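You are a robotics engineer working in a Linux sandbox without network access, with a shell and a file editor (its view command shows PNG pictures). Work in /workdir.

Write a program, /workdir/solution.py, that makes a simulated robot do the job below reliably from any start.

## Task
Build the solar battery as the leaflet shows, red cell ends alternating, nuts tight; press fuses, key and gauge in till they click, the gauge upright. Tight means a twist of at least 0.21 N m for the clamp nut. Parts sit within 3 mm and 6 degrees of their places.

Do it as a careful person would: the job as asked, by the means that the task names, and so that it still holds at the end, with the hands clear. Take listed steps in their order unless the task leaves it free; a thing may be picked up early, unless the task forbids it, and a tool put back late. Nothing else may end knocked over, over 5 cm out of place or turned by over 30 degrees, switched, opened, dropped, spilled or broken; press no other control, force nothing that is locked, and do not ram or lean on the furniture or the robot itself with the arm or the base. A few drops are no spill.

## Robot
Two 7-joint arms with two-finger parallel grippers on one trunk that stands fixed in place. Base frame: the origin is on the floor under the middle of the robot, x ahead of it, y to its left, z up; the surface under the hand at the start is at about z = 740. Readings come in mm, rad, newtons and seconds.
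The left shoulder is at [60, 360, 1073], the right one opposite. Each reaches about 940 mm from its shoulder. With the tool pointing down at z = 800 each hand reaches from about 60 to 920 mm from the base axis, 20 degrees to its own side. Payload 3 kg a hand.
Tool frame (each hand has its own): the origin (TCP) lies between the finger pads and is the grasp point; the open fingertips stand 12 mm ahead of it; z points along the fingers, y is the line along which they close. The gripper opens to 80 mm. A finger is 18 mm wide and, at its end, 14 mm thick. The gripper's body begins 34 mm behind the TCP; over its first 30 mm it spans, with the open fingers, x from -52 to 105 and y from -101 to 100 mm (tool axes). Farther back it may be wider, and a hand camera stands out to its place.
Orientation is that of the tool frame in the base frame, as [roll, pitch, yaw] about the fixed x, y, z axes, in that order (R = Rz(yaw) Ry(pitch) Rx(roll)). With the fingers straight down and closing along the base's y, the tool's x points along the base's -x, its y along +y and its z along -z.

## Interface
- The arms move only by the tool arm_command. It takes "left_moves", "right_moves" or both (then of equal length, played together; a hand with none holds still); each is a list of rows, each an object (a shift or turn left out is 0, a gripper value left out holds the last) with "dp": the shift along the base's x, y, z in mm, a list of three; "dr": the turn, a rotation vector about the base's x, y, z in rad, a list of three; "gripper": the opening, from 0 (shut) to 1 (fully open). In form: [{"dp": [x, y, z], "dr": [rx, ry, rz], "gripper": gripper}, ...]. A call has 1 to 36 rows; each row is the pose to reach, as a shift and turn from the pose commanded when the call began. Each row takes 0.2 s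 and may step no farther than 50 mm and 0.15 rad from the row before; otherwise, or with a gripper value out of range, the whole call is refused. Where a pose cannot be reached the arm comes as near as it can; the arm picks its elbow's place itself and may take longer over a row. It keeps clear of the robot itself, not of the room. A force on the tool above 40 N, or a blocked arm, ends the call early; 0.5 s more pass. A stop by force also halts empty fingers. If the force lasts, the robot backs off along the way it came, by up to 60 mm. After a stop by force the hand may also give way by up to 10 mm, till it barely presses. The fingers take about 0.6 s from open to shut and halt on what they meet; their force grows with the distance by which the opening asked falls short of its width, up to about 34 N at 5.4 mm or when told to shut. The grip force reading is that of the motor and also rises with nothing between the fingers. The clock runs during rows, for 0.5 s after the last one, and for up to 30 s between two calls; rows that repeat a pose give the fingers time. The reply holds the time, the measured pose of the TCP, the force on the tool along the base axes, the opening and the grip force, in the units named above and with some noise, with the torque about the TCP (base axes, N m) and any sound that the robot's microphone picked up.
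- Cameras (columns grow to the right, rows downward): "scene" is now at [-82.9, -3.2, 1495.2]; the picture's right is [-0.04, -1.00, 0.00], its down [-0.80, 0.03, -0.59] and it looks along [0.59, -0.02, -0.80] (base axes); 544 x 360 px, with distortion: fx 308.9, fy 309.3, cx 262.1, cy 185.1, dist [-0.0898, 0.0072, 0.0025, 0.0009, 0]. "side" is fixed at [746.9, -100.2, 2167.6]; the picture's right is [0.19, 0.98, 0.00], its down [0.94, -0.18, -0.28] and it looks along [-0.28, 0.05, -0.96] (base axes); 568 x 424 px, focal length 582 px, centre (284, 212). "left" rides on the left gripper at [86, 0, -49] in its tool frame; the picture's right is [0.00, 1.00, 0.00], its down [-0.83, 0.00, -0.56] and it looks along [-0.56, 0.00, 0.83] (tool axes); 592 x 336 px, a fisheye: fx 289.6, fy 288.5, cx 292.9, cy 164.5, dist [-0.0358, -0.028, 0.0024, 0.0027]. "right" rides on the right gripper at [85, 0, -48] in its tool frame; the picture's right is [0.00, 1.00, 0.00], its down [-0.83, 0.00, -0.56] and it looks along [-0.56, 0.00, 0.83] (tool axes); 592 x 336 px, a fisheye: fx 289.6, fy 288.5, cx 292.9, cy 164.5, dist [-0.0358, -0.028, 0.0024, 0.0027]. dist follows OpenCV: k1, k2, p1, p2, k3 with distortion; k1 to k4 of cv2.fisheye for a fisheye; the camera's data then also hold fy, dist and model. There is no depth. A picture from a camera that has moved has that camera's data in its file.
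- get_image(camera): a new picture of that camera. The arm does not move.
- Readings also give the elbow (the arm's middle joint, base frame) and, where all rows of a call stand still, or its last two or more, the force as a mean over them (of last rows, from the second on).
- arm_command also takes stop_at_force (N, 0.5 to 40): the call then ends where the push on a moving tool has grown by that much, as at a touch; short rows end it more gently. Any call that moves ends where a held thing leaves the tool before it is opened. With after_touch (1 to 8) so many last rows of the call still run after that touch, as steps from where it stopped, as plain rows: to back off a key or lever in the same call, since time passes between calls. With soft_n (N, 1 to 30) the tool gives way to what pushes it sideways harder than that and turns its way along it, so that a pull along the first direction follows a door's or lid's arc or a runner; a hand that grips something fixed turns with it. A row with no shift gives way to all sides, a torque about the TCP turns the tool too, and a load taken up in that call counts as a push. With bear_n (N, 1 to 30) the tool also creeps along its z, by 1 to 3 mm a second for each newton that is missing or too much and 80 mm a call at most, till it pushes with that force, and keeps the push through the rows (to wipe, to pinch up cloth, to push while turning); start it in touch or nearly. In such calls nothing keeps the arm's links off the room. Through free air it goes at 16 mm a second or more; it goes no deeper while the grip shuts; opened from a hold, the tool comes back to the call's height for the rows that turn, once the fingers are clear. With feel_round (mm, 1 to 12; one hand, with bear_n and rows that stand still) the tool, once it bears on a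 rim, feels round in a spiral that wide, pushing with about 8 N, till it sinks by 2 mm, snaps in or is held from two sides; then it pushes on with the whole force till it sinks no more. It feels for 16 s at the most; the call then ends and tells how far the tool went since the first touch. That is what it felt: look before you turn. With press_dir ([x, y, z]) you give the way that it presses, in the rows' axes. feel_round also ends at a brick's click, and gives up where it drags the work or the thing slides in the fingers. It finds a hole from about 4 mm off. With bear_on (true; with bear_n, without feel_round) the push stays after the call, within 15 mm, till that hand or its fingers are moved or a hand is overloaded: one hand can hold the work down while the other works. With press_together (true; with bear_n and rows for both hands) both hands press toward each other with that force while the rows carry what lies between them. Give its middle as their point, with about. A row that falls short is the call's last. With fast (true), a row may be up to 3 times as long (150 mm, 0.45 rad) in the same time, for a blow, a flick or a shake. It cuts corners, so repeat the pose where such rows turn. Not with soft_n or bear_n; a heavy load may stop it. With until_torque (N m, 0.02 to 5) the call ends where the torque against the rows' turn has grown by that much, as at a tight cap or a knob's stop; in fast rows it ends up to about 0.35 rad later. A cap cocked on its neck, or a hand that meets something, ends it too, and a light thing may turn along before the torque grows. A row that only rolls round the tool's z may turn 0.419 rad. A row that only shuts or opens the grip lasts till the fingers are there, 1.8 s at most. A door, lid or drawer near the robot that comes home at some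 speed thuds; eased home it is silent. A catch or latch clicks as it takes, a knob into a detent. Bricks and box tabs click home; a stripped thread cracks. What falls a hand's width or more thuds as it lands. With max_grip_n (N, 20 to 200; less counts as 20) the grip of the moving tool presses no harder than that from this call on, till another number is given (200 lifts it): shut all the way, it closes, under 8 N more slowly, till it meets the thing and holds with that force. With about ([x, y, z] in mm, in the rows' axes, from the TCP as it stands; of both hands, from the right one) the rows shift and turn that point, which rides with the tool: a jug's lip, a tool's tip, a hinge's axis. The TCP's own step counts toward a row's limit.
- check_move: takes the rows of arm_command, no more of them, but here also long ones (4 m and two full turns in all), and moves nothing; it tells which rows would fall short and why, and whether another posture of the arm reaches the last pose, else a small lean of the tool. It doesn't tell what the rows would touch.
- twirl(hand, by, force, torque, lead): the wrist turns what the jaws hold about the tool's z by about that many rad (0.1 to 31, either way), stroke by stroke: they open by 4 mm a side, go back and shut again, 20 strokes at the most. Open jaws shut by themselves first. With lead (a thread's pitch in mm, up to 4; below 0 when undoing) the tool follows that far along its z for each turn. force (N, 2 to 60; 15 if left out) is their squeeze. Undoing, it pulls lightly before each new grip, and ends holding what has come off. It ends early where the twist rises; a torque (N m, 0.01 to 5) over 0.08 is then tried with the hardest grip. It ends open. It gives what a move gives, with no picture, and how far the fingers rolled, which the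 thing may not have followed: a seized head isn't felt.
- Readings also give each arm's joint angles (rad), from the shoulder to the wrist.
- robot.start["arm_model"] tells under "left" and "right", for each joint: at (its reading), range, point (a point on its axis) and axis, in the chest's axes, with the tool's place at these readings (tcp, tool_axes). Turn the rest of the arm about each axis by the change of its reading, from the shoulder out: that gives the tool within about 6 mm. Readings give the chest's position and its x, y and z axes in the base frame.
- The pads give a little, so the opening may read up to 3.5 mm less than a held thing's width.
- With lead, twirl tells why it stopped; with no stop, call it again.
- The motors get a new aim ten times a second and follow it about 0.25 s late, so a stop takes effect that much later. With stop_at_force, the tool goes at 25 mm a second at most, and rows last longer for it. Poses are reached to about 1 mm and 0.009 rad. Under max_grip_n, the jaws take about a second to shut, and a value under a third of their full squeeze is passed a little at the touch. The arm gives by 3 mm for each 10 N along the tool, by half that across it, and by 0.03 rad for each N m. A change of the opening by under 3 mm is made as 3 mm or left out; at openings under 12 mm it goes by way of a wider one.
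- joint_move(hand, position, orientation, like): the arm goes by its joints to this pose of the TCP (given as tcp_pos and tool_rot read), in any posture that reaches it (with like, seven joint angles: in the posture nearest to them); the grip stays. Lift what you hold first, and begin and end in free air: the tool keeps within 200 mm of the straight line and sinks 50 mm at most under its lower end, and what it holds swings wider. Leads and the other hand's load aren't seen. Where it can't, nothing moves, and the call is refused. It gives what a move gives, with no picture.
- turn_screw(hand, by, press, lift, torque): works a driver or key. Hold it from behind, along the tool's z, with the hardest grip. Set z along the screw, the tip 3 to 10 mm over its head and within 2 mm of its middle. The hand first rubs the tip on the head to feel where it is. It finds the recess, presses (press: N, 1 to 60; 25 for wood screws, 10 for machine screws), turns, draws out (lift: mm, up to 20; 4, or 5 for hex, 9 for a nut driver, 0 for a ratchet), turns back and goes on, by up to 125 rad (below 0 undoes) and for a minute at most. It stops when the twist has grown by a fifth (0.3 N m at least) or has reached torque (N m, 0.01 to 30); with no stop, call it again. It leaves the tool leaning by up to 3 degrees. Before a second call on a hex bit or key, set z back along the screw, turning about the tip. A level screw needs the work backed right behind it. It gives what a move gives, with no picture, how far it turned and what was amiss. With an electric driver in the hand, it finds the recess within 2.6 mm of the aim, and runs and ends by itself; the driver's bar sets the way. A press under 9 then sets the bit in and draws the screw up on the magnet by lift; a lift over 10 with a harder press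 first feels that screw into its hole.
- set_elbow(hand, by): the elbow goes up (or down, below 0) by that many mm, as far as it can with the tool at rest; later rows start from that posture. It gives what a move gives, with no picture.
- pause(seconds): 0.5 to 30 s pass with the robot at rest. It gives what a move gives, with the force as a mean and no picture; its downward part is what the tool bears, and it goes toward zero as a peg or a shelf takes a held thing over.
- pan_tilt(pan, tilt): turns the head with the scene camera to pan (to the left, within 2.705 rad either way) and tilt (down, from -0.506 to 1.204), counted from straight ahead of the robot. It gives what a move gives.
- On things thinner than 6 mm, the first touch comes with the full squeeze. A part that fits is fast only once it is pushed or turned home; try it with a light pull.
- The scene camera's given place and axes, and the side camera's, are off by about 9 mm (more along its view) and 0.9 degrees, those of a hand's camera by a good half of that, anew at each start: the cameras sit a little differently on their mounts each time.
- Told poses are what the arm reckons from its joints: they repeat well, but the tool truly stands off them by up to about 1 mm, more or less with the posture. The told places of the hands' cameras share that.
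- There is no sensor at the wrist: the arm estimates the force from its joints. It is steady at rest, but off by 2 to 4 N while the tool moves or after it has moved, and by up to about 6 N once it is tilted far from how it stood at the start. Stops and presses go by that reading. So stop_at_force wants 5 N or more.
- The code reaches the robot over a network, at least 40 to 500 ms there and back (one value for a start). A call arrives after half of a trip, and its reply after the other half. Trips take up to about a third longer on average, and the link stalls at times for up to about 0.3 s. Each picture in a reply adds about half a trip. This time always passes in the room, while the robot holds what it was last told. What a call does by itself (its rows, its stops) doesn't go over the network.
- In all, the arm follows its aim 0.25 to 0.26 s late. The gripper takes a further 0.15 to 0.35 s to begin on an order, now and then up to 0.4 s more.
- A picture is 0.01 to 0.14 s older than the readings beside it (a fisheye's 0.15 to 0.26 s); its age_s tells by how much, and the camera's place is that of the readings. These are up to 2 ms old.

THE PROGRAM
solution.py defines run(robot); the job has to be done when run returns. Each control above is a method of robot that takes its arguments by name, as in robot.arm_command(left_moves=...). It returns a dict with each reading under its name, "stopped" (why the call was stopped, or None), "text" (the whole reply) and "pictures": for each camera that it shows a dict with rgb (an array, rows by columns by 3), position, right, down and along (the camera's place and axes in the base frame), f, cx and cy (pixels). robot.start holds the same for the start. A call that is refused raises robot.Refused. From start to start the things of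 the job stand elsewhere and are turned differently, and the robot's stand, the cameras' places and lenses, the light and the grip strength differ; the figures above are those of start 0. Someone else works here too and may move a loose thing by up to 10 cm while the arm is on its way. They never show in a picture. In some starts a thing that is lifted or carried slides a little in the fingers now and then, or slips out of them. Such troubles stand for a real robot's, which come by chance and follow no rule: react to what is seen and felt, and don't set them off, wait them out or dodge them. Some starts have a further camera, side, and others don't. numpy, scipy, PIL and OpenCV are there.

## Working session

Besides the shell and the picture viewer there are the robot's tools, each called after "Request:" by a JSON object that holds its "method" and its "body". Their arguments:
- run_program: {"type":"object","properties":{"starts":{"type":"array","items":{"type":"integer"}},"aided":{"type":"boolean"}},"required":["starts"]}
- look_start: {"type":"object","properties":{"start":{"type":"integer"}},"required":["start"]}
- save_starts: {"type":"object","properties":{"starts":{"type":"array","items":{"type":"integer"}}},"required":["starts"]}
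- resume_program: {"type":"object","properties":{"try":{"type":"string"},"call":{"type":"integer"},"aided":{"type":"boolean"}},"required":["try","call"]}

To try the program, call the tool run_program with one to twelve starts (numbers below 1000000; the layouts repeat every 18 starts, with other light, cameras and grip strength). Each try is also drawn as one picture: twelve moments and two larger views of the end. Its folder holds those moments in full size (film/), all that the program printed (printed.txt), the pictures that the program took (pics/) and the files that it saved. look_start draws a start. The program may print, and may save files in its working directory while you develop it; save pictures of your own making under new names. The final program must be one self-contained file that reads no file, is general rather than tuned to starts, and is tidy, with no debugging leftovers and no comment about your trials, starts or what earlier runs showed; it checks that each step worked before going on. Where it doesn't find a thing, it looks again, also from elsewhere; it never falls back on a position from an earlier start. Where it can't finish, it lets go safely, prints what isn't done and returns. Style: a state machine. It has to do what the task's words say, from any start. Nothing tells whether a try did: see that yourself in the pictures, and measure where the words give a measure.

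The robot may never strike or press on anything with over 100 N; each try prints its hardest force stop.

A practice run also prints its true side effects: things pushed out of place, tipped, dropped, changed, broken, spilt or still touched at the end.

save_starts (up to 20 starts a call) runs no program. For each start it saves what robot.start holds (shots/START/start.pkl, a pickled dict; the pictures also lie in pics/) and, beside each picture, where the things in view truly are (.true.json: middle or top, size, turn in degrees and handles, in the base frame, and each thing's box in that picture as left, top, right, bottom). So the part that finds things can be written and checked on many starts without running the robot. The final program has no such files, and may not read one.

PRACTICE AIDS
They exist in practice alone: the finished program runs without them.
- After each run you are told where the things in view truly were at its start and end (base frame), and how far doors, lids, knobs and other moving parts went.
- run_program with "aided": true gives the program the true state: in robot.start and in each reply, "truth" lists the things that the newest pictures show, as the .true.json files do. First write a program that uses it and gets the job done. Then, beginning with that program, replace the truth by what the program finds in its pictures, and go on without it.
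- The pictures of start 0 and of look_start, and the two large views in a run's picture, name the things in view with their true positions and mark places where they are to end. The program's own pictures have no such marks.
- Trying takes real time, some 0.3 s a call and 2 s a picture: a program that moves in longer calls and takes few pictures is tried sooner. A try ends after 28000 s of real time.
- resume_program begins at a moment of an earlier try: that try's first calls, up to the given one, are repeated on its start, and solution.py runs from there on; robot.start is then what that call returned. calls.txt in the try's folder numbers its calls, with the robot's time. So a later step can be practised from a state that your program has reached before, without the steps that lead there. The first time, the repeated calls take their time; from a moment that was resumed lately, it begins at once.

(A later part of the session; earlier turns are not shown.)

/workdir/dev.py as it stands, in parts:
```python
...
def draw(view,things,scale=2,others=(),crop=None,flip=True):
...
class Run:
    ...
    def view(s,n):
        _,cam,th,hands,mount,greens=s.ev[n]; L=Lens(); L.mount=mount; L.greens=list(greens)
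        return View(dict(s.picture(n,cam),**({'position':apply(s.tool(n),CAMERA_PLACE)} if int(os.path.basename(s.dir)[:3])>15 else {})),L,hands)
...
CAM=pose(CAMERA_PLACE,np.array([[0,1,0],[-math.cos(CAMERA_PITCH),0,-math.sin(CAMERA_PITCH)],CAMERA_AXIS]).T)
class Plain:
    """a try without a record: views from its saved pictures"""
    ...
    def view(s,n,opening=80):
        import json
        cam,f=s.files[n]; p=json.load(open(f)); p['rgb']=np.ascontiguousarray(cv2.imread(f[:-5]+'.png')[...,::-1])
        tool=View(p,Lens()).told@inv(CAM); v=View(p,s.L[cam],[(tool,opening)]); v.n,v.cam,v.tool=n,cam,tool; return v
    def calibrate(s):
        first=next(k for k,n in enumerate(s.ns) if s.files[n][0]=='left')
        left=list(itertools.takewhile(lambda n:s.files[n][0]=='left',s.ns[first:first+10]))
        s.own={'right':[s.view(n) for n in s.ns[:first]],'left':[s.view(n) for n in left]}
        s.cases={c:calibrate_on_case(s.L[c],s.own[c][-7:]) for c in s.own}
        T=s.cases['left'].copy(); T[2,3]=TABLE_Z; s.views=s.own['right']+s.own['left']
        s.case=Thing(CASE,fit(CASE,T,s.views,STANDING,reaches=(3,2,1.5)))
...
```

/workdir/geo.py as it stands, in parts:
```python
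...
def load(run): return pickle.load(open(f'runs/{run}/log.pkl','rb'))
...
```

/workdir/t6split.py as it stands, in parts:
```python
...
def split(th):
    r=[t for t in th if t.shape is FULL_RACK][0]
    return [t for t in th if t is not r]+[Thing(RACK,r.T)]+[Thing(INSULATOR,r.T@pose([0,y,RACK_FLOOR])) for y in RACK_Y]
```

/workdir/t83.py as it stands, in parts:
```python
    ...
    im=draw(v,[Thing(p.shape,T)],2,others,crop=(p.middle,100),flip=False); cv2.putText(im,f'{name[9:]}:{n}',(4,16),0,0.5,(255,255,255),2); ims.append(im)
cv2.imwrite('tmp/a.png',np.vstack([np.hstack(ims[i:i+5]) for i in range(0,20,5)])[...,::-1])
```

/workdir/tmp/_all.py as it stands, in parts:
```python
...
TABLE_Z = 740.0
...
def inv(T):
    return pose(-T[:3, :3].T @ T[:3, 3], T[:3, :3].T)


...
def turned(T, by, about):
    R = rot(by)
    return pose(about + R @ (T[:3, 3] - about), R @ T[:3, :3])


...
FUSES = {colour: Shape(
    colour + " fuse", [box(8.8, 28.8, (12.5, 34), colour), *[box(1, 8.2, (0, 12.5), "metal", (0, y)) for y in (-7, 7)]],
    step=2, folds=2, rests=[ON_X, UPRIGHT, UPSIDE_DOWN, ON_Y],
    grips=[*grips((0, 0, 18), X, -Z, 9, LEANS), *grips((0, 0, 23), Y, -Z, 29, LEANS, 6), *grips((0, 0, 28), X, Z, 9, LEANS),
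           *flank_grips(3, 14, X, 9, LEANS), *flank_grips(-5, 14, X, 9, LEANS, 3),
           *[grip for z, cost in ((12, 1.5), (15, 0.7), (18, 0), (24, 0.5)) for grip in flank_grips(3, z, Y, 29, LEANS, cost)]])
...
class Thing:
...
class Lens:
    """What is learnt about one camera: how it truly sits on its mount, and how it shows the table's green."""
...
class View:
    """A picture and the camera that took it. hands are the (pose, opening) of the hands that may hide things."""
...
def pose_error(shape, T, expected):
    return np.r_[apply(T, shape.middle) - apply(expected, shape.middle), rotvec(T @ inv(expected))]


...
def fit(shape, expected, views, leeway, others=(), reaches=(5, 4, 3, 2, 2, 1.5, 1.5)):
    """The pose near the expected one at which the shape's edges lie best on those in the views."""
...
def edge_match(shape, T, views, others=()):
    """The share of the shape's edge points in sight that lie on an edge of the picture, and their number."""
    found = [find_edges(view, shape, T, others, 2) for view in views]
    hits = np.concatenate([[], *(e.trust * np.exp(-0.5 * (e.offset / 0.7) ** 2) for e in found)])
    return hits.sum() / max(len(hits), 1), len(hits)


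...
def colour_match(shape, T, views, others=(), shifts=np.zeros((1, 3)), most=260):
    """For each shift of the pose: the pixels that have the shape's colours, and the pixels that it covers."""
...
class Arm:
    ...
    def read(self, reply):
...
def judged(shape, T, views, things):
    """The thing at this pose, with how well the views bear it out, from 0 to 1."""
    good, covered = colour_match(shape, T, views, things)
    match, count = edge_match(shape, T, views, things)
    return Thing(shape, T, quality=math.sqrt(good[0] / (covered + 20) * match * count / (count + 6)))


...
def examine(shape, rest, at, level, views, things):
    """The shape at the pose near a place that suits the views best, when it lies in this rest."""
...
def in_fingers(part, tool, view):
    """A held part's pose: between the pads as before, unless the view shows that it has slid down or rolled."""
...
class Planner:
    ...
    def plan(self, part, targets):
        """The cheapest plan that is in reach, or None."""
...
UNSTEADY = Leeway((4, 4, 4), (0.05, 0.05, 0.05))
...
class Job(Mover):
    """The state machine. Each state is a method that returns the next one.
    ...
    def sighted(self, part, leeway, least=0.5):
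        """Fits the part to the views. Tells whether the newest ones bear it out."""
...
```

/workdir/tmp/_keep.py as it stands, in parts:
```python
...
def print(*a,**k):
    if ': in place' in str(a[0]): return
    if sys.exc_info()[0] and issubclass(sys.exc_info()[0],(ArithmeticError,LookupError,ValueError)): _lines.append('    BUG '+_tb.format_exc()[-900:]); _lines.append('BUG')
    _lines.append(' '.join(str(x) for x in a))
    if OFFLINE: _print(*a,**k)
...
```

```bash
cd /workdir && cat src/b_models.py src/c_hand.py
```

```text
# ---------------------------------------------------------------- shapes

class Box:
    def __init__(self, x, y, z, colour=None):
        self.low, self.high = np.array([x, y, z], float).T
        self.middle, self.half = (self.low + self.high) / 2, (self.high - self.low) / 2
        self.colour = colour

    def distance(self, points):
        d = np.abs(points - self.middle) - self.half
        return length(np.maximum(d, 0)) + np.minimum(d.max(-1), 0)

    def span(self, start, way):
        """Where the lines start + t * way enter and leave."""
        way = np.where(np.abs(way) < 1e-9, 1e-9, way)
        a, b = (self.low - start) / way, (self.high - start) / way
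        return np.minimum(a, b).max(-1), np.maximum(a, b).min(-1)

    def faces(self, step, spacing=spread):
        """Points on the surface, their normals and the area that each stands for."""
        for k, side in itertools.product(range(3), (-1, 1)):
            if self.half[k] == 0 and side < 0:
                continue
            axes = [spacing(lo, hi, step) for lo, hi in zip(self.low, self.high)]
            axes[k] = [self.middle[k] + side * self.half[k]]
            points = lattice(*axes)
            area = 4 * np.prod(np.delete(self.half, k))
            if area > 0:
                yield points, np.tile(np.eye(3)[k] * side, (len(points), 1)), area / len(points)

    def edges(self, step):
        """Points on the edges, their tangents and the normals of the two faces that meet there."""
        flat = self.half[2] == 0
        for k, si, sj in itertools.product(range(3), (-1, 1), (-1, 1)):
            i, j = [n for n in range(3) if n != k]
            if self.half[k] < 1.5 or (flat and sj < 0):
                continue
            along = spread(self.low[k] + 0.7, self.high[k] - 0.7, step)
            points = np.tile(self.middle, (len(along), 1))
            points[:, k] = along
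            points[:, i] += si * self.half[i]
            points[:, j] += sj * self.half[j]
            e = np.eye(3)
            yield [points] + [np.tile(v, (len(along), 1)) for v in (e[k], Z if flat else e[i] * si, e[j] * sj)]


class Cylinder:
    """Its axis is along z."""

    def __init__(self, diameter, z, colour=None, at=(0, 0)):
        self.radius, self.colour = diameter / 2, colour
        self.low = np.array([at[0] - self.radius, at[1] - self.radius, z[0]], float)
        self.high = np.array([at[0] + self.radius, at[1] + self.radius, z[1]], float)
        self.middle, self.half = (self.low + self.high) / 2, (self.high - self.low) / 2

    def distance(self, points):
        q = points - self.middle
        d = np.stack([length(q[..., :2]) - self.radius, np.abs(q[..., 2]) - self.half[2]], -1)
        return length(np.maximum(d, 0)) + np.minimum(d.max(-1), 0)

    def span(self, start, way):
        q = start - self.middle
        a = np.maximum(np.sum(way[..., :2] ** 2, -1), 1e-9)
        b = np.sum(q[..., :2] * way[..., :2], -1)
        square = b * b - a * (np.sum(q[..., :2] ** 2, -1) - self.radius ** 2)
        root = np.sqrt(np.maximum(square, 0))
        rise = np.where(np.abs(way[..., 2]) < 1e-9, 1e-9, way[..., 2])
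        lo, hi = (-self.half[2] - q[..., 2]) / rise, (self.half[2] - q[..., 2]) / rise
        enter = np.maximum((-b - root) / a, np.minimum(lo, hi))
        leave = np.minimum((-b + root) / a, np.maximum(lo, hi))
        return enter, np.where(square > 0, leave, -np.inf)

    def ring(self, radius, step):
        a = np.arange(n := max(8, round(2 * PI * radius / step))) * 2 * PI / n
        return np.stack([np.cos(a), np.sin(a), 0 * a], -1)

    def faces(self, step, spacing=spread):
        if self.half[2] > 0:
            out, rise = self.ring(self.radius, step), spacing(-self.half[2], self.half[2], step)
            points = (self.middle + out * self.radius + rise[:, None, None] * Z).reshape(-1, 3)
            yield points, np.tile(out, (len(rise), 1)), 4 * PI * self.radius * self.half[2] / len(points)
        disc = lattice(*[spread(-self.radius, self.radius, min(step, self.radius))] * 2, [0])
        disc = disc[length(disc) < self.radius]
        for side in (1, -1) if self.half[2] > 0 else (1,):
            normals = np.tile(Z * side, (len(disc), 1))
            yield self.middle + disc + normals * self.half[2], normals, PI * self.radius ** 2 / len(disc)

    def edges(self, step):
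        out = self.ring(self.radius, step)
        for side in (1, -1) if self.half[2] > 0 else (1,):
            cap = np.tile(Z * side, (len(out), 1))
            points = self.middle + out * self.radius + cap * self.half[2]
            yield [points, np.cross(Z, out), out if self.half[2] > 0 else cap, cap]

    def outline(self, eye, step):
        """The two lines along which the mantle is seen edge-on from the eye."""
        toward = (eye - self.middle) * [1, 1, 0]
        rise = spread(0.7 - self.half[2], self.half[2] - 0.7, step)
        if self.half[2] < 1.5 or length(toward) < 1.2 * self.radius:
            return
        for side in (-1, 1):
            out = rot(Z * side * math.acos(self.radius / length(toward))) @ unit(toward)
            yield self.middle + out * self.radius + rise[:, None] * Z, np.tile(Z, (len(rise), 1)), out


def box(sx, sy, z, colour=None, at=(0, 0)):
    return Box((at[0] - sx / 2, at[0] + sx / 2), (at[1] - sy / 2, at[1] + sy / 2), z, colour)


def patch(sx, sy, z, colour, at=(0, 0)):
    return box(sx, sy, (z, z), colour, at)


def spot(diameter, z, colour, at=(0, 0)):
    return Cylinder(diameter, (z, z), colour, at)


@dataclass(eq=False)
class Grip:
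    """A way to hold a part: the tool's pose in the part's frame, and the width between the pads.

    hanging is the part's turn when the fingers come straight down on it. A rough grip may turn the part as it shuts.
    """
    T: np.ndarray
    width: float
    cost: float
    hanging: np.ndarray
    rough: bool = False

    @property
    def approach(self):
        return -self.hanging[2]


def grips(tips, closing, approach, width, leans=(), cost=0.0, turns=2):
    """The fingers come along approach till their tips reach a point, at each of the turns about that line and
    leaning either way about the line along which they close."""
    found = []
    for k, lean in itertools.product(range(turns), (0, *leans, *-np.array(leans))):
        y = rot(approach * 2 * PI * k / turns) @ closing
        z = rot(y * lean) @ approach
        pad = np.array(tips) - approach * (9 * math.cos(lean) + 8.5 * abs(math.sin(lean)))
        found.append(Grip(pose(pad - 3 * z, np.array([np.cross(y, z), y, z]).T), width, cost + 6 * abs(lean),
                          DOWN @ [np.cross(y, approach), y, approach]))
    return found


def flank_grips(depth, z, closing, width, leans, cost=0.0):
    """The fingers come from either side at a height, till their tips are that deep past the part's axis."""
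    across = np.cross(closing, Z)
    return [grip for way in (across, -across) for grip in grips(way * depth + Z * z, closing, way, width, leans, cost)]


class Shape:
    """A rigid thing, upright as in the leaflet, with its origin under its middle.

    marks are flat patches and holes on faces that look up. rests are the turns in which it can lie, the usual one
    first. folds is the number of turns about z that leave it alike, 0 for a round thing.
    """

    def __init__(self, name, solids, marks=(), step=2.5, folds=1, rests=((0, 0, 0),), grips=()):
        self.name, self.solids, self.marks, self.step = name, solids, marks, step
        self.folds, self.rests, self.grips = folds, [rot(r) for r in rests], grips
        self.low, self.high = np.min([s.low for s in solids], 0), np.max([s.high for s in solids], 0)
        self.middle, self.radius = (self.low + self.high) / 2, length(self.high - self.low) / 2
        self.colour = max(solids, key=lambda s: np.prod(s.half)).colour
        self.wires = [(s.colour, np.vstack([p for p, _, _ in s.faces(12, fenced)])) for s in (*solids, *marks)]
        self.hull = np.vstack([p for s in solids for p, _, _ in s.faces(max(4, step), fenced)])
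        self.hull = self.hull[self.distance(self.hull) > -0.1]

        edges = [np.vstack(c) for c in zip(*(e for s in (*solids, *marks) for e in s.edges(step)))]
        bare = self.distance(edges[0] + 0.3 * (edges[2] + edges[3])) > 0.1
        self.edge, self.tangent, self.face_a, self.face_b = (c[bare] for c in edges)

        skin = []
        for solid in (*solids, *marks):
            for points, normals, area in solid.faces(1.2 * step):
                keep = self.distance(points + 0.3 * normals) > 0.1
                for mark in marks[marks.index(solid) + 1:] if solid in marks else marks:
                    keep &= mark.distance(points) > 0.05
                if solid.colour and keep.any():
                    n = keep.sum()
                    skin.append((points[keep], normals[keep], np.full(n, area), np.full(n, COLOURS.index(solid.colour))))
        self.skin, self.normal, self.area, self.paint = (np.concatenate(c) for c in zip(*skin))

    def distance(self, points):
        return np.min([s.distance(points) for s in self.solids], 0)

    def hides(self, points, eye):
        """Which points (in the shape's frame) it hides from the eye."""
        way, hidden = eye - points, np.zeros(len(points), bool)
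        for solid in self.solids:
            enter, leave = solid.span(points, way)
            hidden |= (leave > np.maximum(enter, 0)) & (enter < 1)
        return hidden

    def contours(self, eye):
        """The points on edges and outlines that the eye sees, and their tangents, in the shape's frame."""
        look = unit(eye - self.edge)
        a, b = np.sum(look * self.face_a, 1), np.sum(look * self.face_b, 1)
        facing = np.maximum(a, b) > 0.12
        points, tangents = [self.edge[facing]], [self.tangent[facing]]
        lifted = [(self.edge + 0.3 * (self.face_a + self.face_b))[facing]]
        for solid in self.solids:
            if isinstance(solid, Cylinder):
                for line, along, out in solid.outline(eye, self.step):
                    points.append(line)
                    tangents.append(along)
                    lifted.append(line + 0.3 * out)
        seen = ~self.hides(np.vstack(lifted), eye)
        return np.vstack(points)[seen], np.vstack(tangents)[seen]


# ---------------------------------------------------------------- the things of the job

COLOURS = ["table", "red", "orange", "yellow", "lime", "blue", "wood", "black", "grey", "white", "brass", "metal"]

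DECK, FLOOR, SHOULDER, ROD_TOP = 32.0, 8.0, 135.0, 162.0
SOCKET_X = -80.0
FUSE_Y = {"red": 98.0, "blue": 52.0, "yellow": 6.0}
KEY_Y, GAUGE_Y = -46.0, -100.0
POCKET_Y, SLOT_Y, ROD_Y = (66.0, 22.0, -22.0, -66.0), (44.0, 0.0, -44.0), (110.0, -110.0)
POST_X, WASHER_TOP, PITCH = 15.0, 107.0, 1.25
RACK_FLOOR, RACK_Y = 5.0, (45.0, 0.0, -45.0)

CASE = Shape("case", [
    Box((-113, -37), (-125, 125), (5, DECK), "grey"), Box((-37, 37), (-125, 125), (5, 40), "grey"),
    Box((-116, 40), (-128, 128), (0, 5)),
    *[Cylinder(14, (40, SHOULDER), at=(0, y)) for y in ROD_Y],
    *[Cylinder(8, (SHOULDER, ROD_TOP), at=(0, y)) for y in ROD_Y]], [
    *[patch(53.6, 28.6, 40, "black", (0, y)) for y in POCKET_Y],
    *[patch(59.4, 9.4, 40, "black", (0, y)) for y in SLOT_Y],
    *[patch(4, 23, DECK, "black", (SOCKET_X, y)) for y in FUSE_Y.values()],
    *[patch(13, 40, DECK, colour, (SOCKET_X - 23, y)) for colour, y in FUSE_Y.items()],
    spot(12.8, DECK, "black", (SOCKET_X, KEY_Y)), spot(30.8, DECK, "black", (SOCKET_X, GAUGE_Y))], step=5)
BLOCK = Shape("wooden block", [box(50, 200, (0, 22), "wood")], step=5, folds=2)
RACK = Shape("rack", [box(80, 140, (0, 20), "wood")], step=5, folds=2)
FULL_RACK = Shape(
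    "full rack", [*RACK.solids, *[box(58, 8, (20, RACK_FLOOR + 75), "lime", (0, y)) for y in RACK_Y]], step=5, folds=2)
LEAFLET = Shape("leaflet", [box(300, 420, (0, 4), "metal")], step=10, rests=[(0, -PI / 3, 0)])

LEANS = (0.15, 0.3, 0.45)
UPRIGHT, UPSIDE_DOWN, ON_X, ON_Y = np.array([(0, 0, 0), (PI, 0, 0), (0, PI / 2, 0), (PI / 2, 0, 0)])
FUSES = {colour: Shape(
    colour + " fuse", [box(8.8, 28.8, (12.5, 34), colour), *[box(1, 8.2, (0, 12.5), "metal", (0, y)) for y in (-7, 7)]],
    step=2, folds=2, rests=[ON_X, UPRIGHT, UPSIDE_DOWN, ON_Y],
    grips=[*grips((0, 0, 18), X, -Z, 9, LEANS), *grips((0, 0, 23), Y, -Z, 29, LEANS, 6), *grips((0, 0, 28), X, Z, 9, LEANS),
           *flank_grips(3, 14, X, 9, LEANS), *flank_grips(-5, 14, X, 9, LEANS, 3),
           *[grip for z, cost in ((12, 1.5), (15, 0.7), (18, 0), (24, 0.5)) for grip in flank_grips(3, z, Y, 29, LEANS, cost)]])
    for colour in FUSE_Y}
KEY = Shape(
    "key", [box(8.6, 32.8, (20, 37.5), "red"), Cylinder(22, (15.5, 19), "red"), Cylinder(12, (0, 15.5), "red")],
    step=2, folds=2, rests=[(0, 1.89, 0), UPRIGHT, UPSIDE_DOWN, ON_Y],
    grips=[*grips((0, 0, 22.5), X, -Z, 9, LEANS), *grips((0, 0, 14), X, Z, 12, LEANS), *flank_grips(6, 2, X, 12, LEANS, 3),
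           *[grip for z, depth, cost in ((21, 7.5, 1), (24, 6.5, 0.5), (27, 5.5, 0), (24, 4, 2))
             for grip in flank_grips(depth, z, Y, 34, (0.15, 0.32, 0.5), cost)]])
GAUGE = Shape(
    "gauge", [Cylinder(37.8, (14.3, 25), "black"), Cylinder(27.6, (0, 14.3), "black"), Cylinder(32.2, (25, 26.5), "white")],
    folds=0, rests=[UPRIGHT, UPSIDE_DOWN, ON_X],
    grips=[*grips((0, 0, 16.5), Y, -Z, 38, LEANS[:2], turns=16), *grips((0, 0, 11), Y, Z, 28, LEANS[:2], turns=4),
           *flank_grips(9, 1, Y, 28, LEANS[:2]), *flank_grips(9, 24, Y, 38, LEANS)])
INSULATOR = Shape(
    "insulating plate", [box(58, 8, (0, 75), "lime")], step=4, folds=2, rests=[UPRIGHT, ON_Y, ON_X],
    grips=[*grips((0, 0, 56), X, -Z, 58, LEANS),
           *[grip for x in (0, -18, 18) for grip in grips((x, 0, 56), Y, -Z, 8, LEANS, 20 + abs(x) / 2)],
           *flank_grips(2.5, 37, X, 58, LEANS), *flank_grips(-6, 37, Y, 8, LEANS)])
CELL_TOP = [box(26, 27, (102, 105), "red", (-13, 0)), box(26, 27, (102, 105), "black", (13, 0)),
            *[Cylinder(14, (105, WASHER_TOP), "metal", (x, 0)) for x in (-POST_X, POST_X)],
            *[Cylinder(6, (WASHER_TOP, 117), "metal", (x, 0)) for x in (-POST_X, POST_X)]]
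CELL_HEAD = Shape("cell's head", [box(52, 27, (0, 102)), *CELL_TOP], step=1.5)
CELL = Shape(
    "cell", [box(52, 27, (0, 102), "blue"), *CELL_TOP], step=3.5, rests=[UPRIGHT, ON_Y, -ON_Y, ON_X, -ON_X],
    grips=[*grips((0, 0, 84), X, -Z, 52, LEANS),
           *[grip for x in (0, -12, 12) for grip in grips((x, 0, 86), Y, -Z, 27, LEANS, 1 + abs(x) / 3)],
           *flank_grips(9, 52, X, 52, LEANS), *flank_grips(3, 52, Y, 27, LEANS)])
LINK = Shape(
    "link", [box(14.8, 17.8, (3, 18.5), "orange"), box(14.6, 61.5, (0, 3), "orange")],
    [spot(8.2, 3, None, (0, y)) for y in (-22, 22)], step=2, folds=2, rests=[UPRIGHT, ON_X, UPSIDE_DOWN],
    grips=[*grips((0, 0, 5), X, -Z, 15, LEANS), *grips((0, 0, 6.5), Y, -Z, 18, LEANS, 3), *grips((0, 0, 7), Y, Z, 61.5, LEANS),
           *flank_grips(6, 1.5, Y, 61.5, LEANS), *flank_grips(6, 15.5, Y, 18, LEANS[:2])])
TERMINALS = {colour: Shape(
    colour + " terminal", [Cylinder(17.4, (0, 20), colour), Cylinder(12, (20, 36.5), colour), Cylinder(8, (36.5, 42), "brass")],
    step=2, folds=0, rests=[UPRIGHT, ON_X],
    grips=[*grips((0, 0, 23), Y, -Z, 12, LEANS[:2], turns=12), *flank_grips(7.5, 8, Y, 18, LEANS)])
    for colour in ("red", "black")}
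PRESSURE_PLATE = Shape(
    "pressure plate", [box(54, 248, (0, 12), "white")],
    [*[spot(9.6, 12, None, (0, y)) for y in ROD_Y], *[spot(15, 12, None, (-POST_X, y)) for y in (66, -66)],
     patch(16, 16, 12, "red", (8, 66)), patch(16, 16, 12, "black", (8, -66))], step=4,
    grips=[grip for y in (0, -12, 12) for grip in grips((0, y, 2.5), X, -Z, 54, LEANS[:2], abs(y) / 3)])
NUT = Shape(
    "nut", [Cylinder(29.8, (5.5, 17), "black"), Cylinder(17.5, (0, 5.5))], [spot(8.3, 17, "black")],
    step=2, folds=0, rests=[UPRIGHT, UPSIDE_DOWN, ON_X],
    grips=[*grips((0, 0, 5), Y, -Z, 30, turns=12), *grips((0, 0, 15), Y, Z, 30, LEANS[:2], turns=4),
           *flank_grips(6, 10.5, Y, 30, LEANS), *flank_grips(6, 7, Y, 30, LEANS, 1)])


@dataclass(eq=False)
class Thing:
    shape: Shape
    T: np.ndarray
    fitted: bool = False
    quality: float = 0.0

    @property
    def middle(self):
        return apply(self.T, self.shape.middle)

    @property
    def fixed(self):
        return self.fitted or self.shape in (CASE, LEAFLET)

    @property
    def upright(self):
        return self.T[2, 2] > 0.9

    @property
    def upside_down(self):
        return self.T[2, 2] < -0.8

    def hides(self, points, eye):
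        way = eye - points
        t = np.clip(np.sum((self.middle - points) * way, 1) / np.sum(way * way, 1), 0, 1)
        near = length(points + t[:, None] * way - self.middle) < self.shape.radius
        if near.any():
            back = inv(self.T)
            near[near] = self.shape.hides(apply(back, points[near]), apply(back, eye))
        return near


# ---------------------------------------------------------------- the hand's own shape, in its tool frame

CAMERA_PLACE, CAMERA_PITCH = np.array([86.0, 0.0, -49.0]), 0.597
CAMERA_AXIS = np.array([-math.sin(CAMERA_PITCH), 0.0, math.cos(CAMERA_PITCH)])
FINGERTIP, FULL_OPENING = 12.0, 80.0
FINGER_MARGIN, BODY_MARGIN = 1.0, 5.0


class Hull:
    """A convex piece of the hand, given by cross sections (z, x from, x to, y from, y to) from the front back.

    side tells which finger it moves with, 0 for none.
    """

    def __init__(self, *sections, side=0):
        self.side, self.margin = side, FINGER_MARGIN if side else BODY_MARGIN
        corners = np.array([(x, y, z) for z, x0, x1, y0, y1 in sections for x in (x0, x1) for y in (y0, y1)], float)
        self.planes = np.unique(ConvexHull(corners).equations.round(5), axis=0)
        self.middle = (corners.min(0) + corners.max(0)) / 2
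        self.radius = length(corners - self.middle).max()
        step = 3.5 if side else 9
        rings = [ring for a, b in zip(sections, sections[1:])
                 for ring in np.linspace(a, b, math.ceil(np.abs(np.subtract(a, b)).max() / step) + 1)]
        points = np.unique(np.vstack([lattice(fenced(*sorted(r[1:3]), step), fenced(*sorted(r[3:]), step), r[:1])
                                      for r in rings]), axis=0)
        self.skin = points[self.distance(points) > -2]

    def distance(self, points):
        return (points @ self.planes[:, :3].T + self.planes[:, 3]).max(-1)

    def hides(self, points, eye, margin):
        height = self.planes[:, :3] @ eye + self.planes[:, 3] - margin
        slope = (points - eye) @ self.planes[:, :3].T
        t = -height / np.where(np.abs(slope) < 1e-9, 1e-9, slope)
        enter, leave = np.where(slope < 0, t, 0).max(1), np.where(slope >= 0, t, 1).min(1)
        return enter < np.minimum(leave, 1)

    def placed(self, T, opening):
        return T @ pose(Y * self.side * opening / 2)


FINGERS = [Hull(*[(z, -x, x, side * y0, side * y1) for z, x, y0, y1 in piece], side=side) for side in (-1, 1) for piece in (
    [(FINGERTIP, 9, 0, 14), (-6, 9.5, 0, 14)],
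    [(-6, 9.5, 6, 14), (-23, 10.5, 11, 24.5), (-34, 10.5, 11, 24.5)])]
PALM = Hull((-33, -11, 11, -91, 91), (-48, -15, 15, -102, 102), (-72, -21, 21, -104, 104), (-140, -24, 24, -92, 92))
HAND = [*FINGERS, PALM,
        Hull((-41, -53, -28, -18, 18), (-86, -53, -28, -18, 18)),
        Hull((-44, 86, 95, -14, 14), (-59, 69, 106, -14, 14), (-76, 72, 90, -14, 14)),
        Hull((-60, 68, 80, -6, 6), (-82, 20, 74, -6, 6), (-94, 20, 34, -6, 6)),
        Hull((-76, -32, 32, -32, 32), (-100, -44, 44, -44, 44), (-200, -46, 46, -46, 46))]
HAND_SKIN = np.vstack([hull.skin for hull in HAND])
HAND_SIDES, HAND_MARGINS = np.vstack([np.tile([hull.side, hull.margin], (len(hull.skin), 1)) for hull in HAND]).T


def hand_points(T, opening):
    return apply(T, HAND_SKIN + np.outer(HAND_SIDES, Y) * opening / 2)
```

```bash
cd /workdir && export OMP_NUM_THREADS=1 OPENBLAS_NUM_THREADS=1 && cat > t85.py <<'E'
from dev import *
import dev; dev.note=lambda *a:None
R=Plain('046_start155'); R.calibrate()
print(R.ns[-14:])
S=FUSES['blue']
vs=[R.view(n,o) for n,o in ((150,47),(152,47),(154,47)) if n in R.files]
for v in vs: print(v.n,v.cam,v.tool[:3,3].round(1))
ch=examine(S,S.rests[0],np.array([640.,-138,745]),TABLE_Z,vs,[])
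print(ch.T.round(2),ch.quality,ch.middle)
v156=R.view(156,28); v161=R.view(161,28)
inh=inv(v156.tool)@ch.T
print('in hand',inh.round(2))
part=Thing(S,v156.tool@inh)
dev.note=lambda *a:print(*a)
T=in_fingers(part,v156.tool,v156); inh=inv(v156.tool)@T
part.T=v161.tool@inh
T=in_fingers(part,v161.tool,v161); inh2=inv(v161.tool)@T
def lv(n):
    import json
    cam,f=R.files[n]; p=json.load(open(f)); p['rgb']=np.ascontiguousarray(cv2.imread(f[:-5]+'.png')[...,::-1])
    tool=View(p,Lens()).told@inv(CAM); v=View(p,R.L[cam],[(v161.tool,28),(tool,27)]); v.n=n; v.tool=tool; return v
v163,v165=lv(163),lv(165)
part.T=T
ims=[draw(v156,[Thing(S,v156.tool@inh)],4,crop=(v156.tool[:3,3],220)),draw(v161,[part],4,crop=(part.middle,220)),draw(v163,[part],6,crop=(part.middle,220)),draw(v165,[part],6,crop=(part.middle,220))]
j=Job.__new__(Job); j.things=[part]; j.arms=[]
for views in ([v163],[v163,v165]):
    j.views=views; T0=part.T
    for turn in (0,-.16,.16):
        Tt=fit(S,turned(part.T,Z*turn,part.middle),views,UNSTEADY,[],(6,5,4,3,2,2,1.5))
        print(turn,pose_error(S,Tt,T0).round(2),[ (round(judged(S,Tt,[v],[]).quality,2),np.round(colour_match(S,Tt,[v])[0][0]),round(colour_match(S,Tt,[v])[1]),np.round(edge_match(S,Tt,[v]),2)) for v in views])
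    print(j.sighted(part,UNSTEADY))
    ims.append(draw(views[-1],[part],6,crop=(part.middle,220)))
cv2.imwrite('tmp/a.png',np.vstack([np.hstack(ims[:3]),np.hstack(ims[3:])])[...,::-1])
E
python3 t85.py
```

```text
[128, 132, 137, 139, 142, 144, 146, 149, 151, 154, 156, 161, 163, 165]
154 right [ 639.5 -137.8  753.6]
[[  -0.      0.56    0.83  625.7 ]
 [   0.      0.83   -0.56 -129.26]
 [  -1.     -0.     -0.    744.37]
 [   0.      0.      0.      1.  ]] 0.7145569261827691 [ 639.75 -138.83  744.36]
in hand [[ 0.3  -0.05 -0.95 18.18]
 [-0.01  1.   -0.05  0.03]
 [ 0.95  0.02  0.3   3.97]
 [ 0.    0.    0.    1.  ]]
in hand 156 [-0.   0.3  0. ] roll 0.0 0.6939889461062296 -0.13986305023769685 
in hand 161 [0.1 0.1 0. ] roll 0.0 0.7127875793946968 -0.08613948179629627 
0 [-2.44  0.06  2.3  -0.   -0.04  0.  ] [(0.81, np.float64(853.0), 853, array([ 0.76, 49.  ]))]
-0.16 [ 1.73 -0.57 -0.11 -0.05  0.   -0.06] [(0.7, np.float64(746.0), 790, array([ 0.59, 48.  ]))]
0.16 [-2.41  0.44  2.29  0.02 -0.04  0.03] [(0.78, np.float64(844.0), 844, array([ 0.69, 49.  ]))]
True
0 [ 0.44  0.   -0.42 -0.03 -0.01 -0.03] [(0.75, np.float64(847.0), 847, array([ 0.65, 48.  ])), (0.59, np.float64(1333.0), 1349, array([ 0.4, 48. ]))]
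-0.16 [ 0.11  0.17 -0.15 -0.01 -0.01 -0.06] [(0.66, np.float64(860.0), 873, array([ 0.51, 49.  ])), (0.67, np.float64(1394.0), 1412, array([ 0.52, 49.  ]))]
0.16 [-0.63  0.43  1.08 -0.   -0.01  0.12] [(0.45, np.float64(764.0), 862, array([ 0.27, 48.  ])), (0.48, np.float64(1158.0), 1376, array([ 0.31, 48.  ]))]
True
```

View /workdir/tmp/a.png

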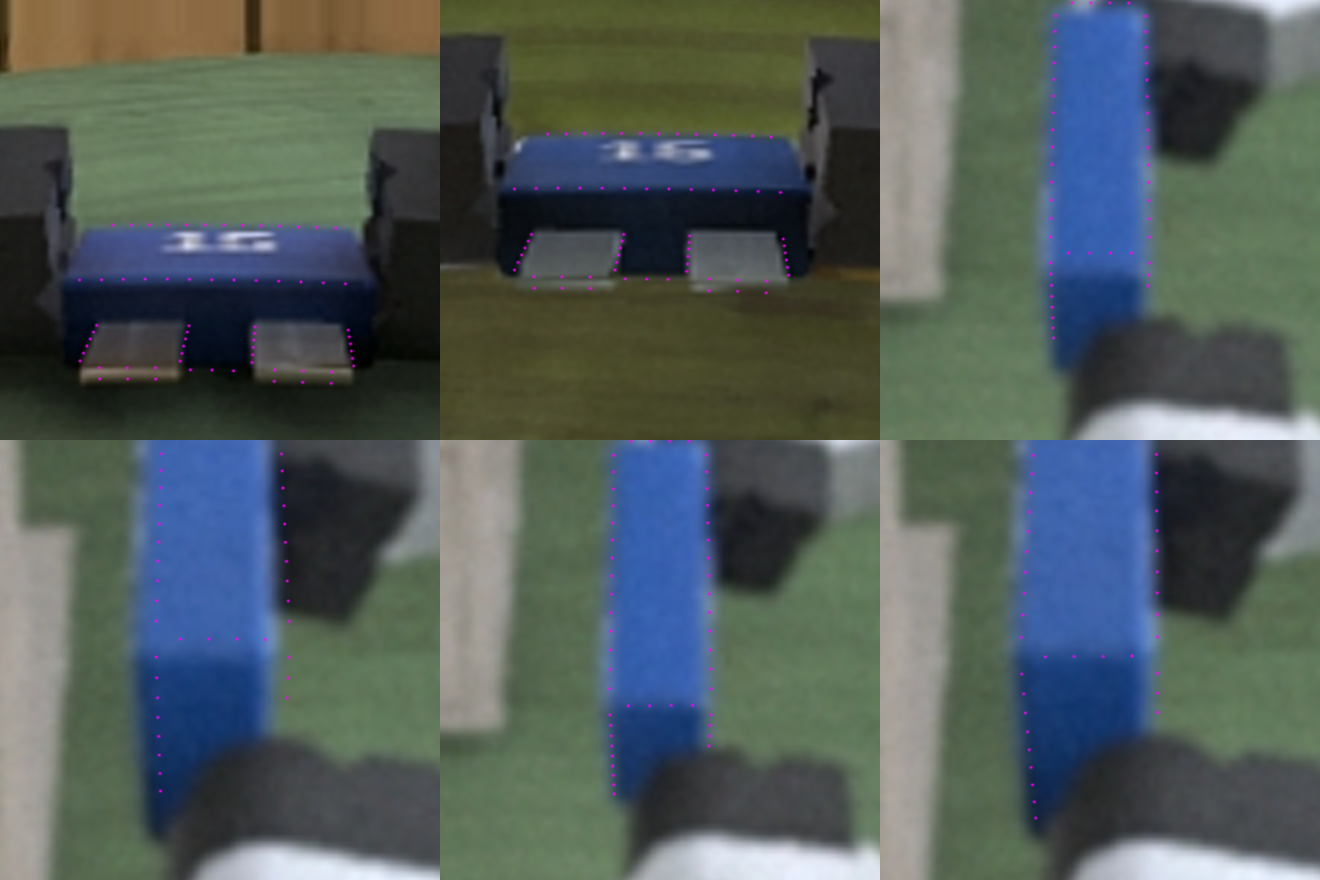

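```bash
cd /workdir && cat src/f_room.py && cat rehearse.py && cat smoke.py && cat fuzz.py | head -80
```

```text
# ---------------------------------------------------------------- room to move

FAR = 20.0


def gap_to(thing, points, margins=0.0):
    """How far the points stay from a thing beyond their margins, up to FAR."""
    local, shape = apply(inv(thing.T), points), thing.shape
    margins = np.broadcast_to(margins, len(points))
    near = np.all(np.abs(local - shape.middle) < shape.high - shape.middle + FAR + margins[:, None], 1)
    return (shape.distance(local[near]) - margins[near]).min(initial=FAR) if near.any() else FAR


def things_gap(a, b):
    if length(a.middle - b.middle) > a.shape.radius + b.shape.radius + FAR:
        return FAR
    return min(gap_to(q, apply(p.T, p.shape.hull)) for p, q in ((a, b), (b, a)))


def clearance(T, opening, things):
    """The spare room of a hand amid the things and over the table; below 0 the pose is too tight."""
    points = hand_points(T, opening)
    low, high = points.min(0) - FAR, points.max(0) + FAR
    least = min(FAR, (points[:, 2] - TABLE_Z - HAND_MARGINS).min() + 6) if low[2] + FAR > TABLE_Z + 0.5 else -FAR
    for thing in things:
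        middle, radius = thing.middle, thing.shape.radius
        if least > -8 and np.all((middle + radius > low) & (middle - radius < high)):
            under = points[:, 2] < middle[2] + radius + FAR
            least = min(least, gap_to(thing, points[under], HAND_MARGINS[under]))
    return least


def hands_clearance(A, opening_a, B, opening_b):
    """The spare room between two hands."""
    points, least = hand_points(A, opening_a), FAR
    for hull in HAND:
        local = apply(inv(hull.placed(B, opening_b)), points)
        near = length(local - hull.middle) < hull.radius + FAR
        least = (hull.distance(local[near]) - np.maximum(HAND_MARGINS[near], hull.margin)).min(initial=least)
    return least


def wrist_clearance(arm, joints, things):
    """The spare room of an arm's wrist and forearm."""
    points = arm.wrist(joints)
    return min([points[:, 2].min() - TABLE_Z - WRIST_RADIUS] + [gap_to(thing, points, WRIST_RADIUS) for thing in things])


def top_of(thing):
    return apply(thing.T, thing.shape.hull)[:, 2].max()


def foot_of(thing):
    return apply(thing.T, thing.shape.hull)[:, 2].min()


def level_at(points, things):
    """The height of whatever is under each of the points."""
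    level = np.full(np.shape(points)[:-1], TABLE_Z)
    for thing in things:
        start, way = apply(inv(thing.T), np.multiply(points, [1, 1, 0]) + 2000 * Z), -thing.T[2, :3]
        for solid in thing.shape.solids:
            enter, leave = solid.span(start, way)
            level = np.maximum(level, np.where(leave > enter, 2000 - enter, TABLE_Z))
    return level
"""job_at(RUN, snap_call, call): the Job as it was (things from the snapshot, arms from the log)"""
import sys,types,pickle,glob,os
os.system('cd /workdir; cp solution.py tmp/_keep.py; python3 build.py dev; cp solution.py tmp/_devsol.py; cp tmp/_keep.py solution.py')
mod=types.ModuleType('solution'); sys.modules['solution']=mod; G=mod.__dict__
exec(compile(open('/workdir/tmp/_devsol.py').read(),'/workdir/tmp/_devsol.py','exec'),G); G['OFFLINE']=True; globals().update({k:v for k,v in G.items() if not k.startswith('__')})
def job_at(run,snap,call=None):
    d=pickle.load(open(glob.glob(f'/workdir/runs/{run}*/rec.pkl')[0],'rb')); s=d['snaps'][snap]
    class Rb: start=s['start']; Refused=KeyError; n=snap; snaps={}; events=[]
    j=Job(Rb); restore(j,s); j.log=d['log']; j.n0=d['n0']
    if call: state_at(j,call)
    return j
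def state_at(j,call):
    r=[r for _,_,r in j.log[:call+1-j.n0] if 'left_tcp_pos' in r][-1]
    for a in j.arms: a.read(r)
def todo(j): return [s for s in j.steps if not s.part]
"""runs the built solution on the kinematic mock, with the survey's result taken from tmp/things{k}.pkl"""
import sys,pickle,os,numpy as np
from mock import Mock
G={'__name__':'solution'}; import types; mod=types.ModuleType('solution'); sys.modules['solution']=mod; G=mod.__dict__
exec(compile(open('/workdir/solution.py').read(),'solution.py','exec'),G); G['OFFLINE']=True; globals().update({k:v for k,v in G.items() if not k.startswith('__')})
G['fit']=lambda shape,T,*a,**k:T
G['dial_upward']=lambda T,*a:T
G['note']=lambda *a:None
G['judged']=lambda s,T,*a:Thing(s,T,quality=0.9)
def _discover(j,views): j.things+=j.lost; j.lost=[]
Job.discover=_discover
G['edge_match']=lambda *a:(0.8,500)
G['juts_out']=lambda *a:0; G['is_gone']=lambda *a:False; G['oriented']=lambda t,*a:t.T
G['in_fingers']=lambda part,*a:part.T
G['colour_match']=lambda *a,**k:(np.array([100.0]),100.0)
for k in map(int,sys.argv[1:]):
    m=Mock(k,G); by={s.name:s for s in _ALL}
    def survey(j):
        th=[Thing(by[n],T) for n,T,q in pickle.load(open(f'tmp/things{k}.pkl','rb'))]; r=[t for t in th if t.shape is FULL_RACK][0]; r.shape=RACK
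        j.things=th+[Thing(INSULATOR,r.T@pose([0,y,RACK_FLOOR])) for y in RACK_Y]; j.case=th[0]; m.job=j
        g=lattice(CHART_X,CHART_Y); j.on_table=(g[:,0]>240)&(g[:,0]<950)&(g[:,1]>-600)&(g[:,1]<700)
        return j.choose
    Job.survey=survey
    if G['SNAP']:
        d=pickle.loads(G['_zl'].decompress(G['_b64'].b64decode(G['SNAP'])))
        for n,e in zip(('right','left'),d['arms']):
            a=m.arms[n]; a.T,a.joints=e['T'],e['joints']; m.state.update({n+'_tcp_pos':a.T[:3,3].tolist(),n+'_tool_rot':Rotation.from_matrix(a.T[:3,:3]).as_euler('xyz').tolist(),n+'_joint angles':a.joints.tolist(),n+'_grip_width':e['opening']})
        def rs(j,d,f=restore): f(j,d); m.job=j
        G['restore']=rs
    run(m); print('start',k,'calls',m.calls,'rows',m.rows)
"""fuzz.py SEED SECONDS [moved|fallen]: random disturbance of the next part at snapshots; ideal execution of the plans. rows -> tmp/fuzz_SEED.pkl; fuzz.case(run,snap,T) rebuilds one"""
import sys,types,pickle,glob,time
mod=types.ModuleType('solution'); sys.modules['solution']=mod; G=mod.__dict__
src=''.join(open(f).read() for f in sorted(glob.glob('/workdir/src/*.py')))+open('/workdir/devrun.py').read()
exec(compile(src,'devsol','exec'),G); G['OFFLINE']=True; globals().update({k:v for k,v in G.items() if not k.startswith('__')})
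RUNS=[f'023_start{k}' for k in range(66,78)]+['025_start79','025_start80','025_start83','018_start60','018_start63','018_start64']
_c={}
def snaps(run):
    if run not in _c: _c[run]=pickle.load(open(f'/workdir/runs/{run}/rec.pkl','rb'))['snaps']
    return _c[run]
def job(run,n):
    s=snaps(run)[n]
    class Rb: start=s['start']; Refused=KeyError; n=0; snaps={}; events=[]
    j=Job(Rb); restore(j,s); j.step=next((s for s in j.steps if not s.part),None); return j
def case(run,n,i,T):
    j=job(run,n); j.step.troubles=0; j.things[i].T=T; return j
def plan_of(j,caution=0): return next_plan(j.arms,j.things,j.step,j.case,j.on_table,caution)
def chain(j,show=None):
    out=[]
    for _ in range(7):
        p=plan_of(j)
        if not p: return out+['NONE']
        g=p.holds[0].grip; other='*' if p.part.shape is not j.step.shape else ''
        if show: show(p)
        if j.at_place(p.part.shape,p.target): return out+['fit']
        out.append(other+('drag' if p.dragged else 'rough' if g.rough else 'own')); p.part.T=p.target
    return out+['LOOP']
def on(j,t):
    c=np.rint((apply(t.T,t.shape.hull)[:,:2]-[CHART_X[0],CHART_Y[0]])/CHART_STEP).T
    return ndimage.map_coordinates(j.on_table.reshape(len(CHART_X),-1),c,order=0).mean()>0.9
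if __name__=='__main__':
    seed,secs,kind=int(sys.argv[1]),float(sys.argv[2]),sys.argv[3]; rng=np.random.default_rng(seed); t0=time.time(); rows=[]
    while time.time()-t0<secs:
        run=RUNS[rng.integers(len(RUNS))]; n=int(rng.choice(list(snaps(run)))); j=job(run,n)
        if not j.step or j.lost or j.step.troubles: continue
        c=[i for i,t in enumerate(j.things) if t.shape is j.step.shape and not t.fitted]
        if not c or (kind=='moved' and j.step.shape is INSULATOR): continue
        i=int(rng.choice(c)); t=j.things[i]; a=rng.uniform(0,2*PI); d=rng.uniform(30,100) if kind=='moved' else rng.uniform(0,70 if j.step.shape is not INSULATOR else 130)
        at=(j.case.middle+np.array([rng.uniform(-130,130),rng.uniform(-170,170),0]) if 'case' in sys.argv else t.middle)+d*np.array([np.cos(a),np.sin(a),0])
        axes=rot(Z*rng.uniform(-0.5,0.5))@t.T[:3,:3] if kind=='moved' else rot(Z*rng.uniform(-PI,PI))@t.shape.rests[rng.integers(len(t.shape.rests))]
        t.T=T=resting(t.shape,axes,at,TABLE_Z)
        gap=min(things_gap(t,o) for o in j.things if o is not t)
        if gap<1 or not on(j,t) or (gap>8 and 'tight' in sys.argv): continue
        j.things=[o for k,o in enumerate(j.things) if k==i or k not in c or o.shape is not t.shape] if False else j.things
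        for k in c:
            if k!=i: j.things[k].fitted=True
        t1=time.process_time()
        try: r=chain(j)
        except Exception as e: r=['EXC '+repr(e)[:60]]
        rows.append((run,n,i,T,t.shape.name,r,time.process_time()-t1,gap)); pickle.dump(rows,open(f'tmp/fuzz_{seed}.pkl','wb'))
```

```bash
cd /workdir && python3 - <<'E'
import glob,re,numpy as np
Q=[];N=[]
for f in sorted(glob.glob('runs/*/log.txt')):
    if int(f[5:8])<23: continue
    L=open(f).read().split('\n'); plan='';k=0
    for l in L:
        if l.startswith('@'): plan=l;k=0
        m=re.match(r'\s+sight (\d+) (\[.*?\]) (\[.*?\]) ([\d.]+) ?(NOT)?',l)
        if m:
            k+=1
            ho='>' in plan and k>3
            (N if m[5] else Q).append((f[5:-8],int(m[1]),plan.split(' at ')[0],k,ho,float(m[4])))
for ho in (False,True):
    for k in ((1,2,3) if not ho else (4,5,6)):
        q=[x[5] for x in Q if x[4]==ho and x[3]==k]; print(ho,k,len(q),np.percentile(q,[0,1,5,25,50]).round(2))
for x in N: 
    if x[4] or x[5]>0.2: print(x)
print([x for x in Q if x[4] and x[5]<0.6])
E
```

```text
False 1 1179 [0.51 0.61 0.71 0.8  0.85]
False 2 1158 [0.5  0.62 0.72 0.79 0.83]
False 3 1157 [0.53 0.59 0.66 0.74 0.79]
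True 4 212 [0.56 0.57 0.69 0.77 0.83]
True 5 212 [0.59 0.63 0.71 0.76 0.81]
True 6 212 [0.51 0.61 0.65 0.72 0.77]
('023_start68', 283, '@279 gauge', 2, False, 0.36)
('023_start70', 46, '@42 red fuse', 2, False, 0.37)
('023_start71', 127, '@117 yellow fuse', 3, False, 0.34)
('023_start73', 148, '@143 yellow fuse', 2, False, 0.39)
('023_start77', 146, '@141 yellow fuse', 2, False, 0.41)
('025_start83', 87, '@81 blue fuse', 2, False, 0.33)
('025_start83', 340, '@338 insulating plate', 1, False, 0.46)
('025_start83', 426, '@424 insulating plate', 1, False, 0.42)
('025_start85', 273, '@271 insulating plate', 1, False, 0.45)
('025_start94', 336, '@334 insulating plate', 1, False, 0.26)
('025_start95', 125, '@121 yellow fuse', 2, False, 0.39)
('025_start95', 336, '@317 insulating plate', 4, False, 0.22)
('043_start63', 355, '', 40, False, 0.28)
('043_start63', 401, '', 45, False, 0.42)
('043_start76', 109, '', 10, False, 0.21)
('043_start79', 103, '', 10, False, 0.27)
('043_start79', 160, '', 18, False, 0.38)
('043_start79', 214, '', 26, False, 0.38)
('043_start79', 295, '', 34, False, 0.39)
('043_start80', 87, '', 8, False, 0.38)
('044_start135', 86, '@82 blue fuse', 2, False, 0.37)
('044_start138', 395, '@374 cell', 4, False, 0.29)
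('044_start139', 85, '@80 blue fuse', 2, False, 0.37)
('044_start139', 402, '@400 insulating plate', 1, False, 0.45)
('044_start139', 552, '@550 cell', 1, False, 0.28)
('044_start141', 154, '@150 yellow fuse', 2, False, 0.34)
('044_start141', 266, '@263 gauge', 1, False, 0.44)
('044_start142', 528, '@524 nut', 2, False, 0.33)
('044_start144', 46, '@42 red fuse', 2, False, 0.39)
('044_start152', 58, '@42 red fuse', 4, True, 0.14)
('044_start152', 263, '@256 gauge', 2, False, 0.33)
('045_start101', 610, '@603 pressure plate', 2, False, 0.59)
('045_start120', 47, '@42 red fuse', 2, False, 0.37)
('045_start139', 621, '@617 nut', 2, False, 0.36)
('045_start143', 608, '@604 pressure plate', 2, False, 0.6)
('045_start144', 147, '@143 yellow fuse', 2, False, 0.39)
('045_start145', 162, '@145 yellow fuse', 4, True, 0.14)
('045_start145', 212, '@198 yellow fuse', 4, True, 0.37)
('045_start145', 245, '@230 yellow fuse', 4, True, 0.35)
('045_start145', 278, '@264 yellow fuse', 4, True, 0.4)
('045_start150', 147, '@142 yellow fuse', 2, False, 0.41)
('047_start155', 99, '@79 blue fuse', 4, False, 0.51)
[('025_start80', 195, '@179 key', 4, True, 0.57), ('044_start139', 109, '@94 blue fuse', 4, True, 0.56), ('044_start139', 114, '@94 blue fuse', 6, True, 0.51), ('044_start152', 235, '@216 key', 5, True, 0.59), ('045_start152', 199, '@182 key', 4, True, 0.57)]
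```

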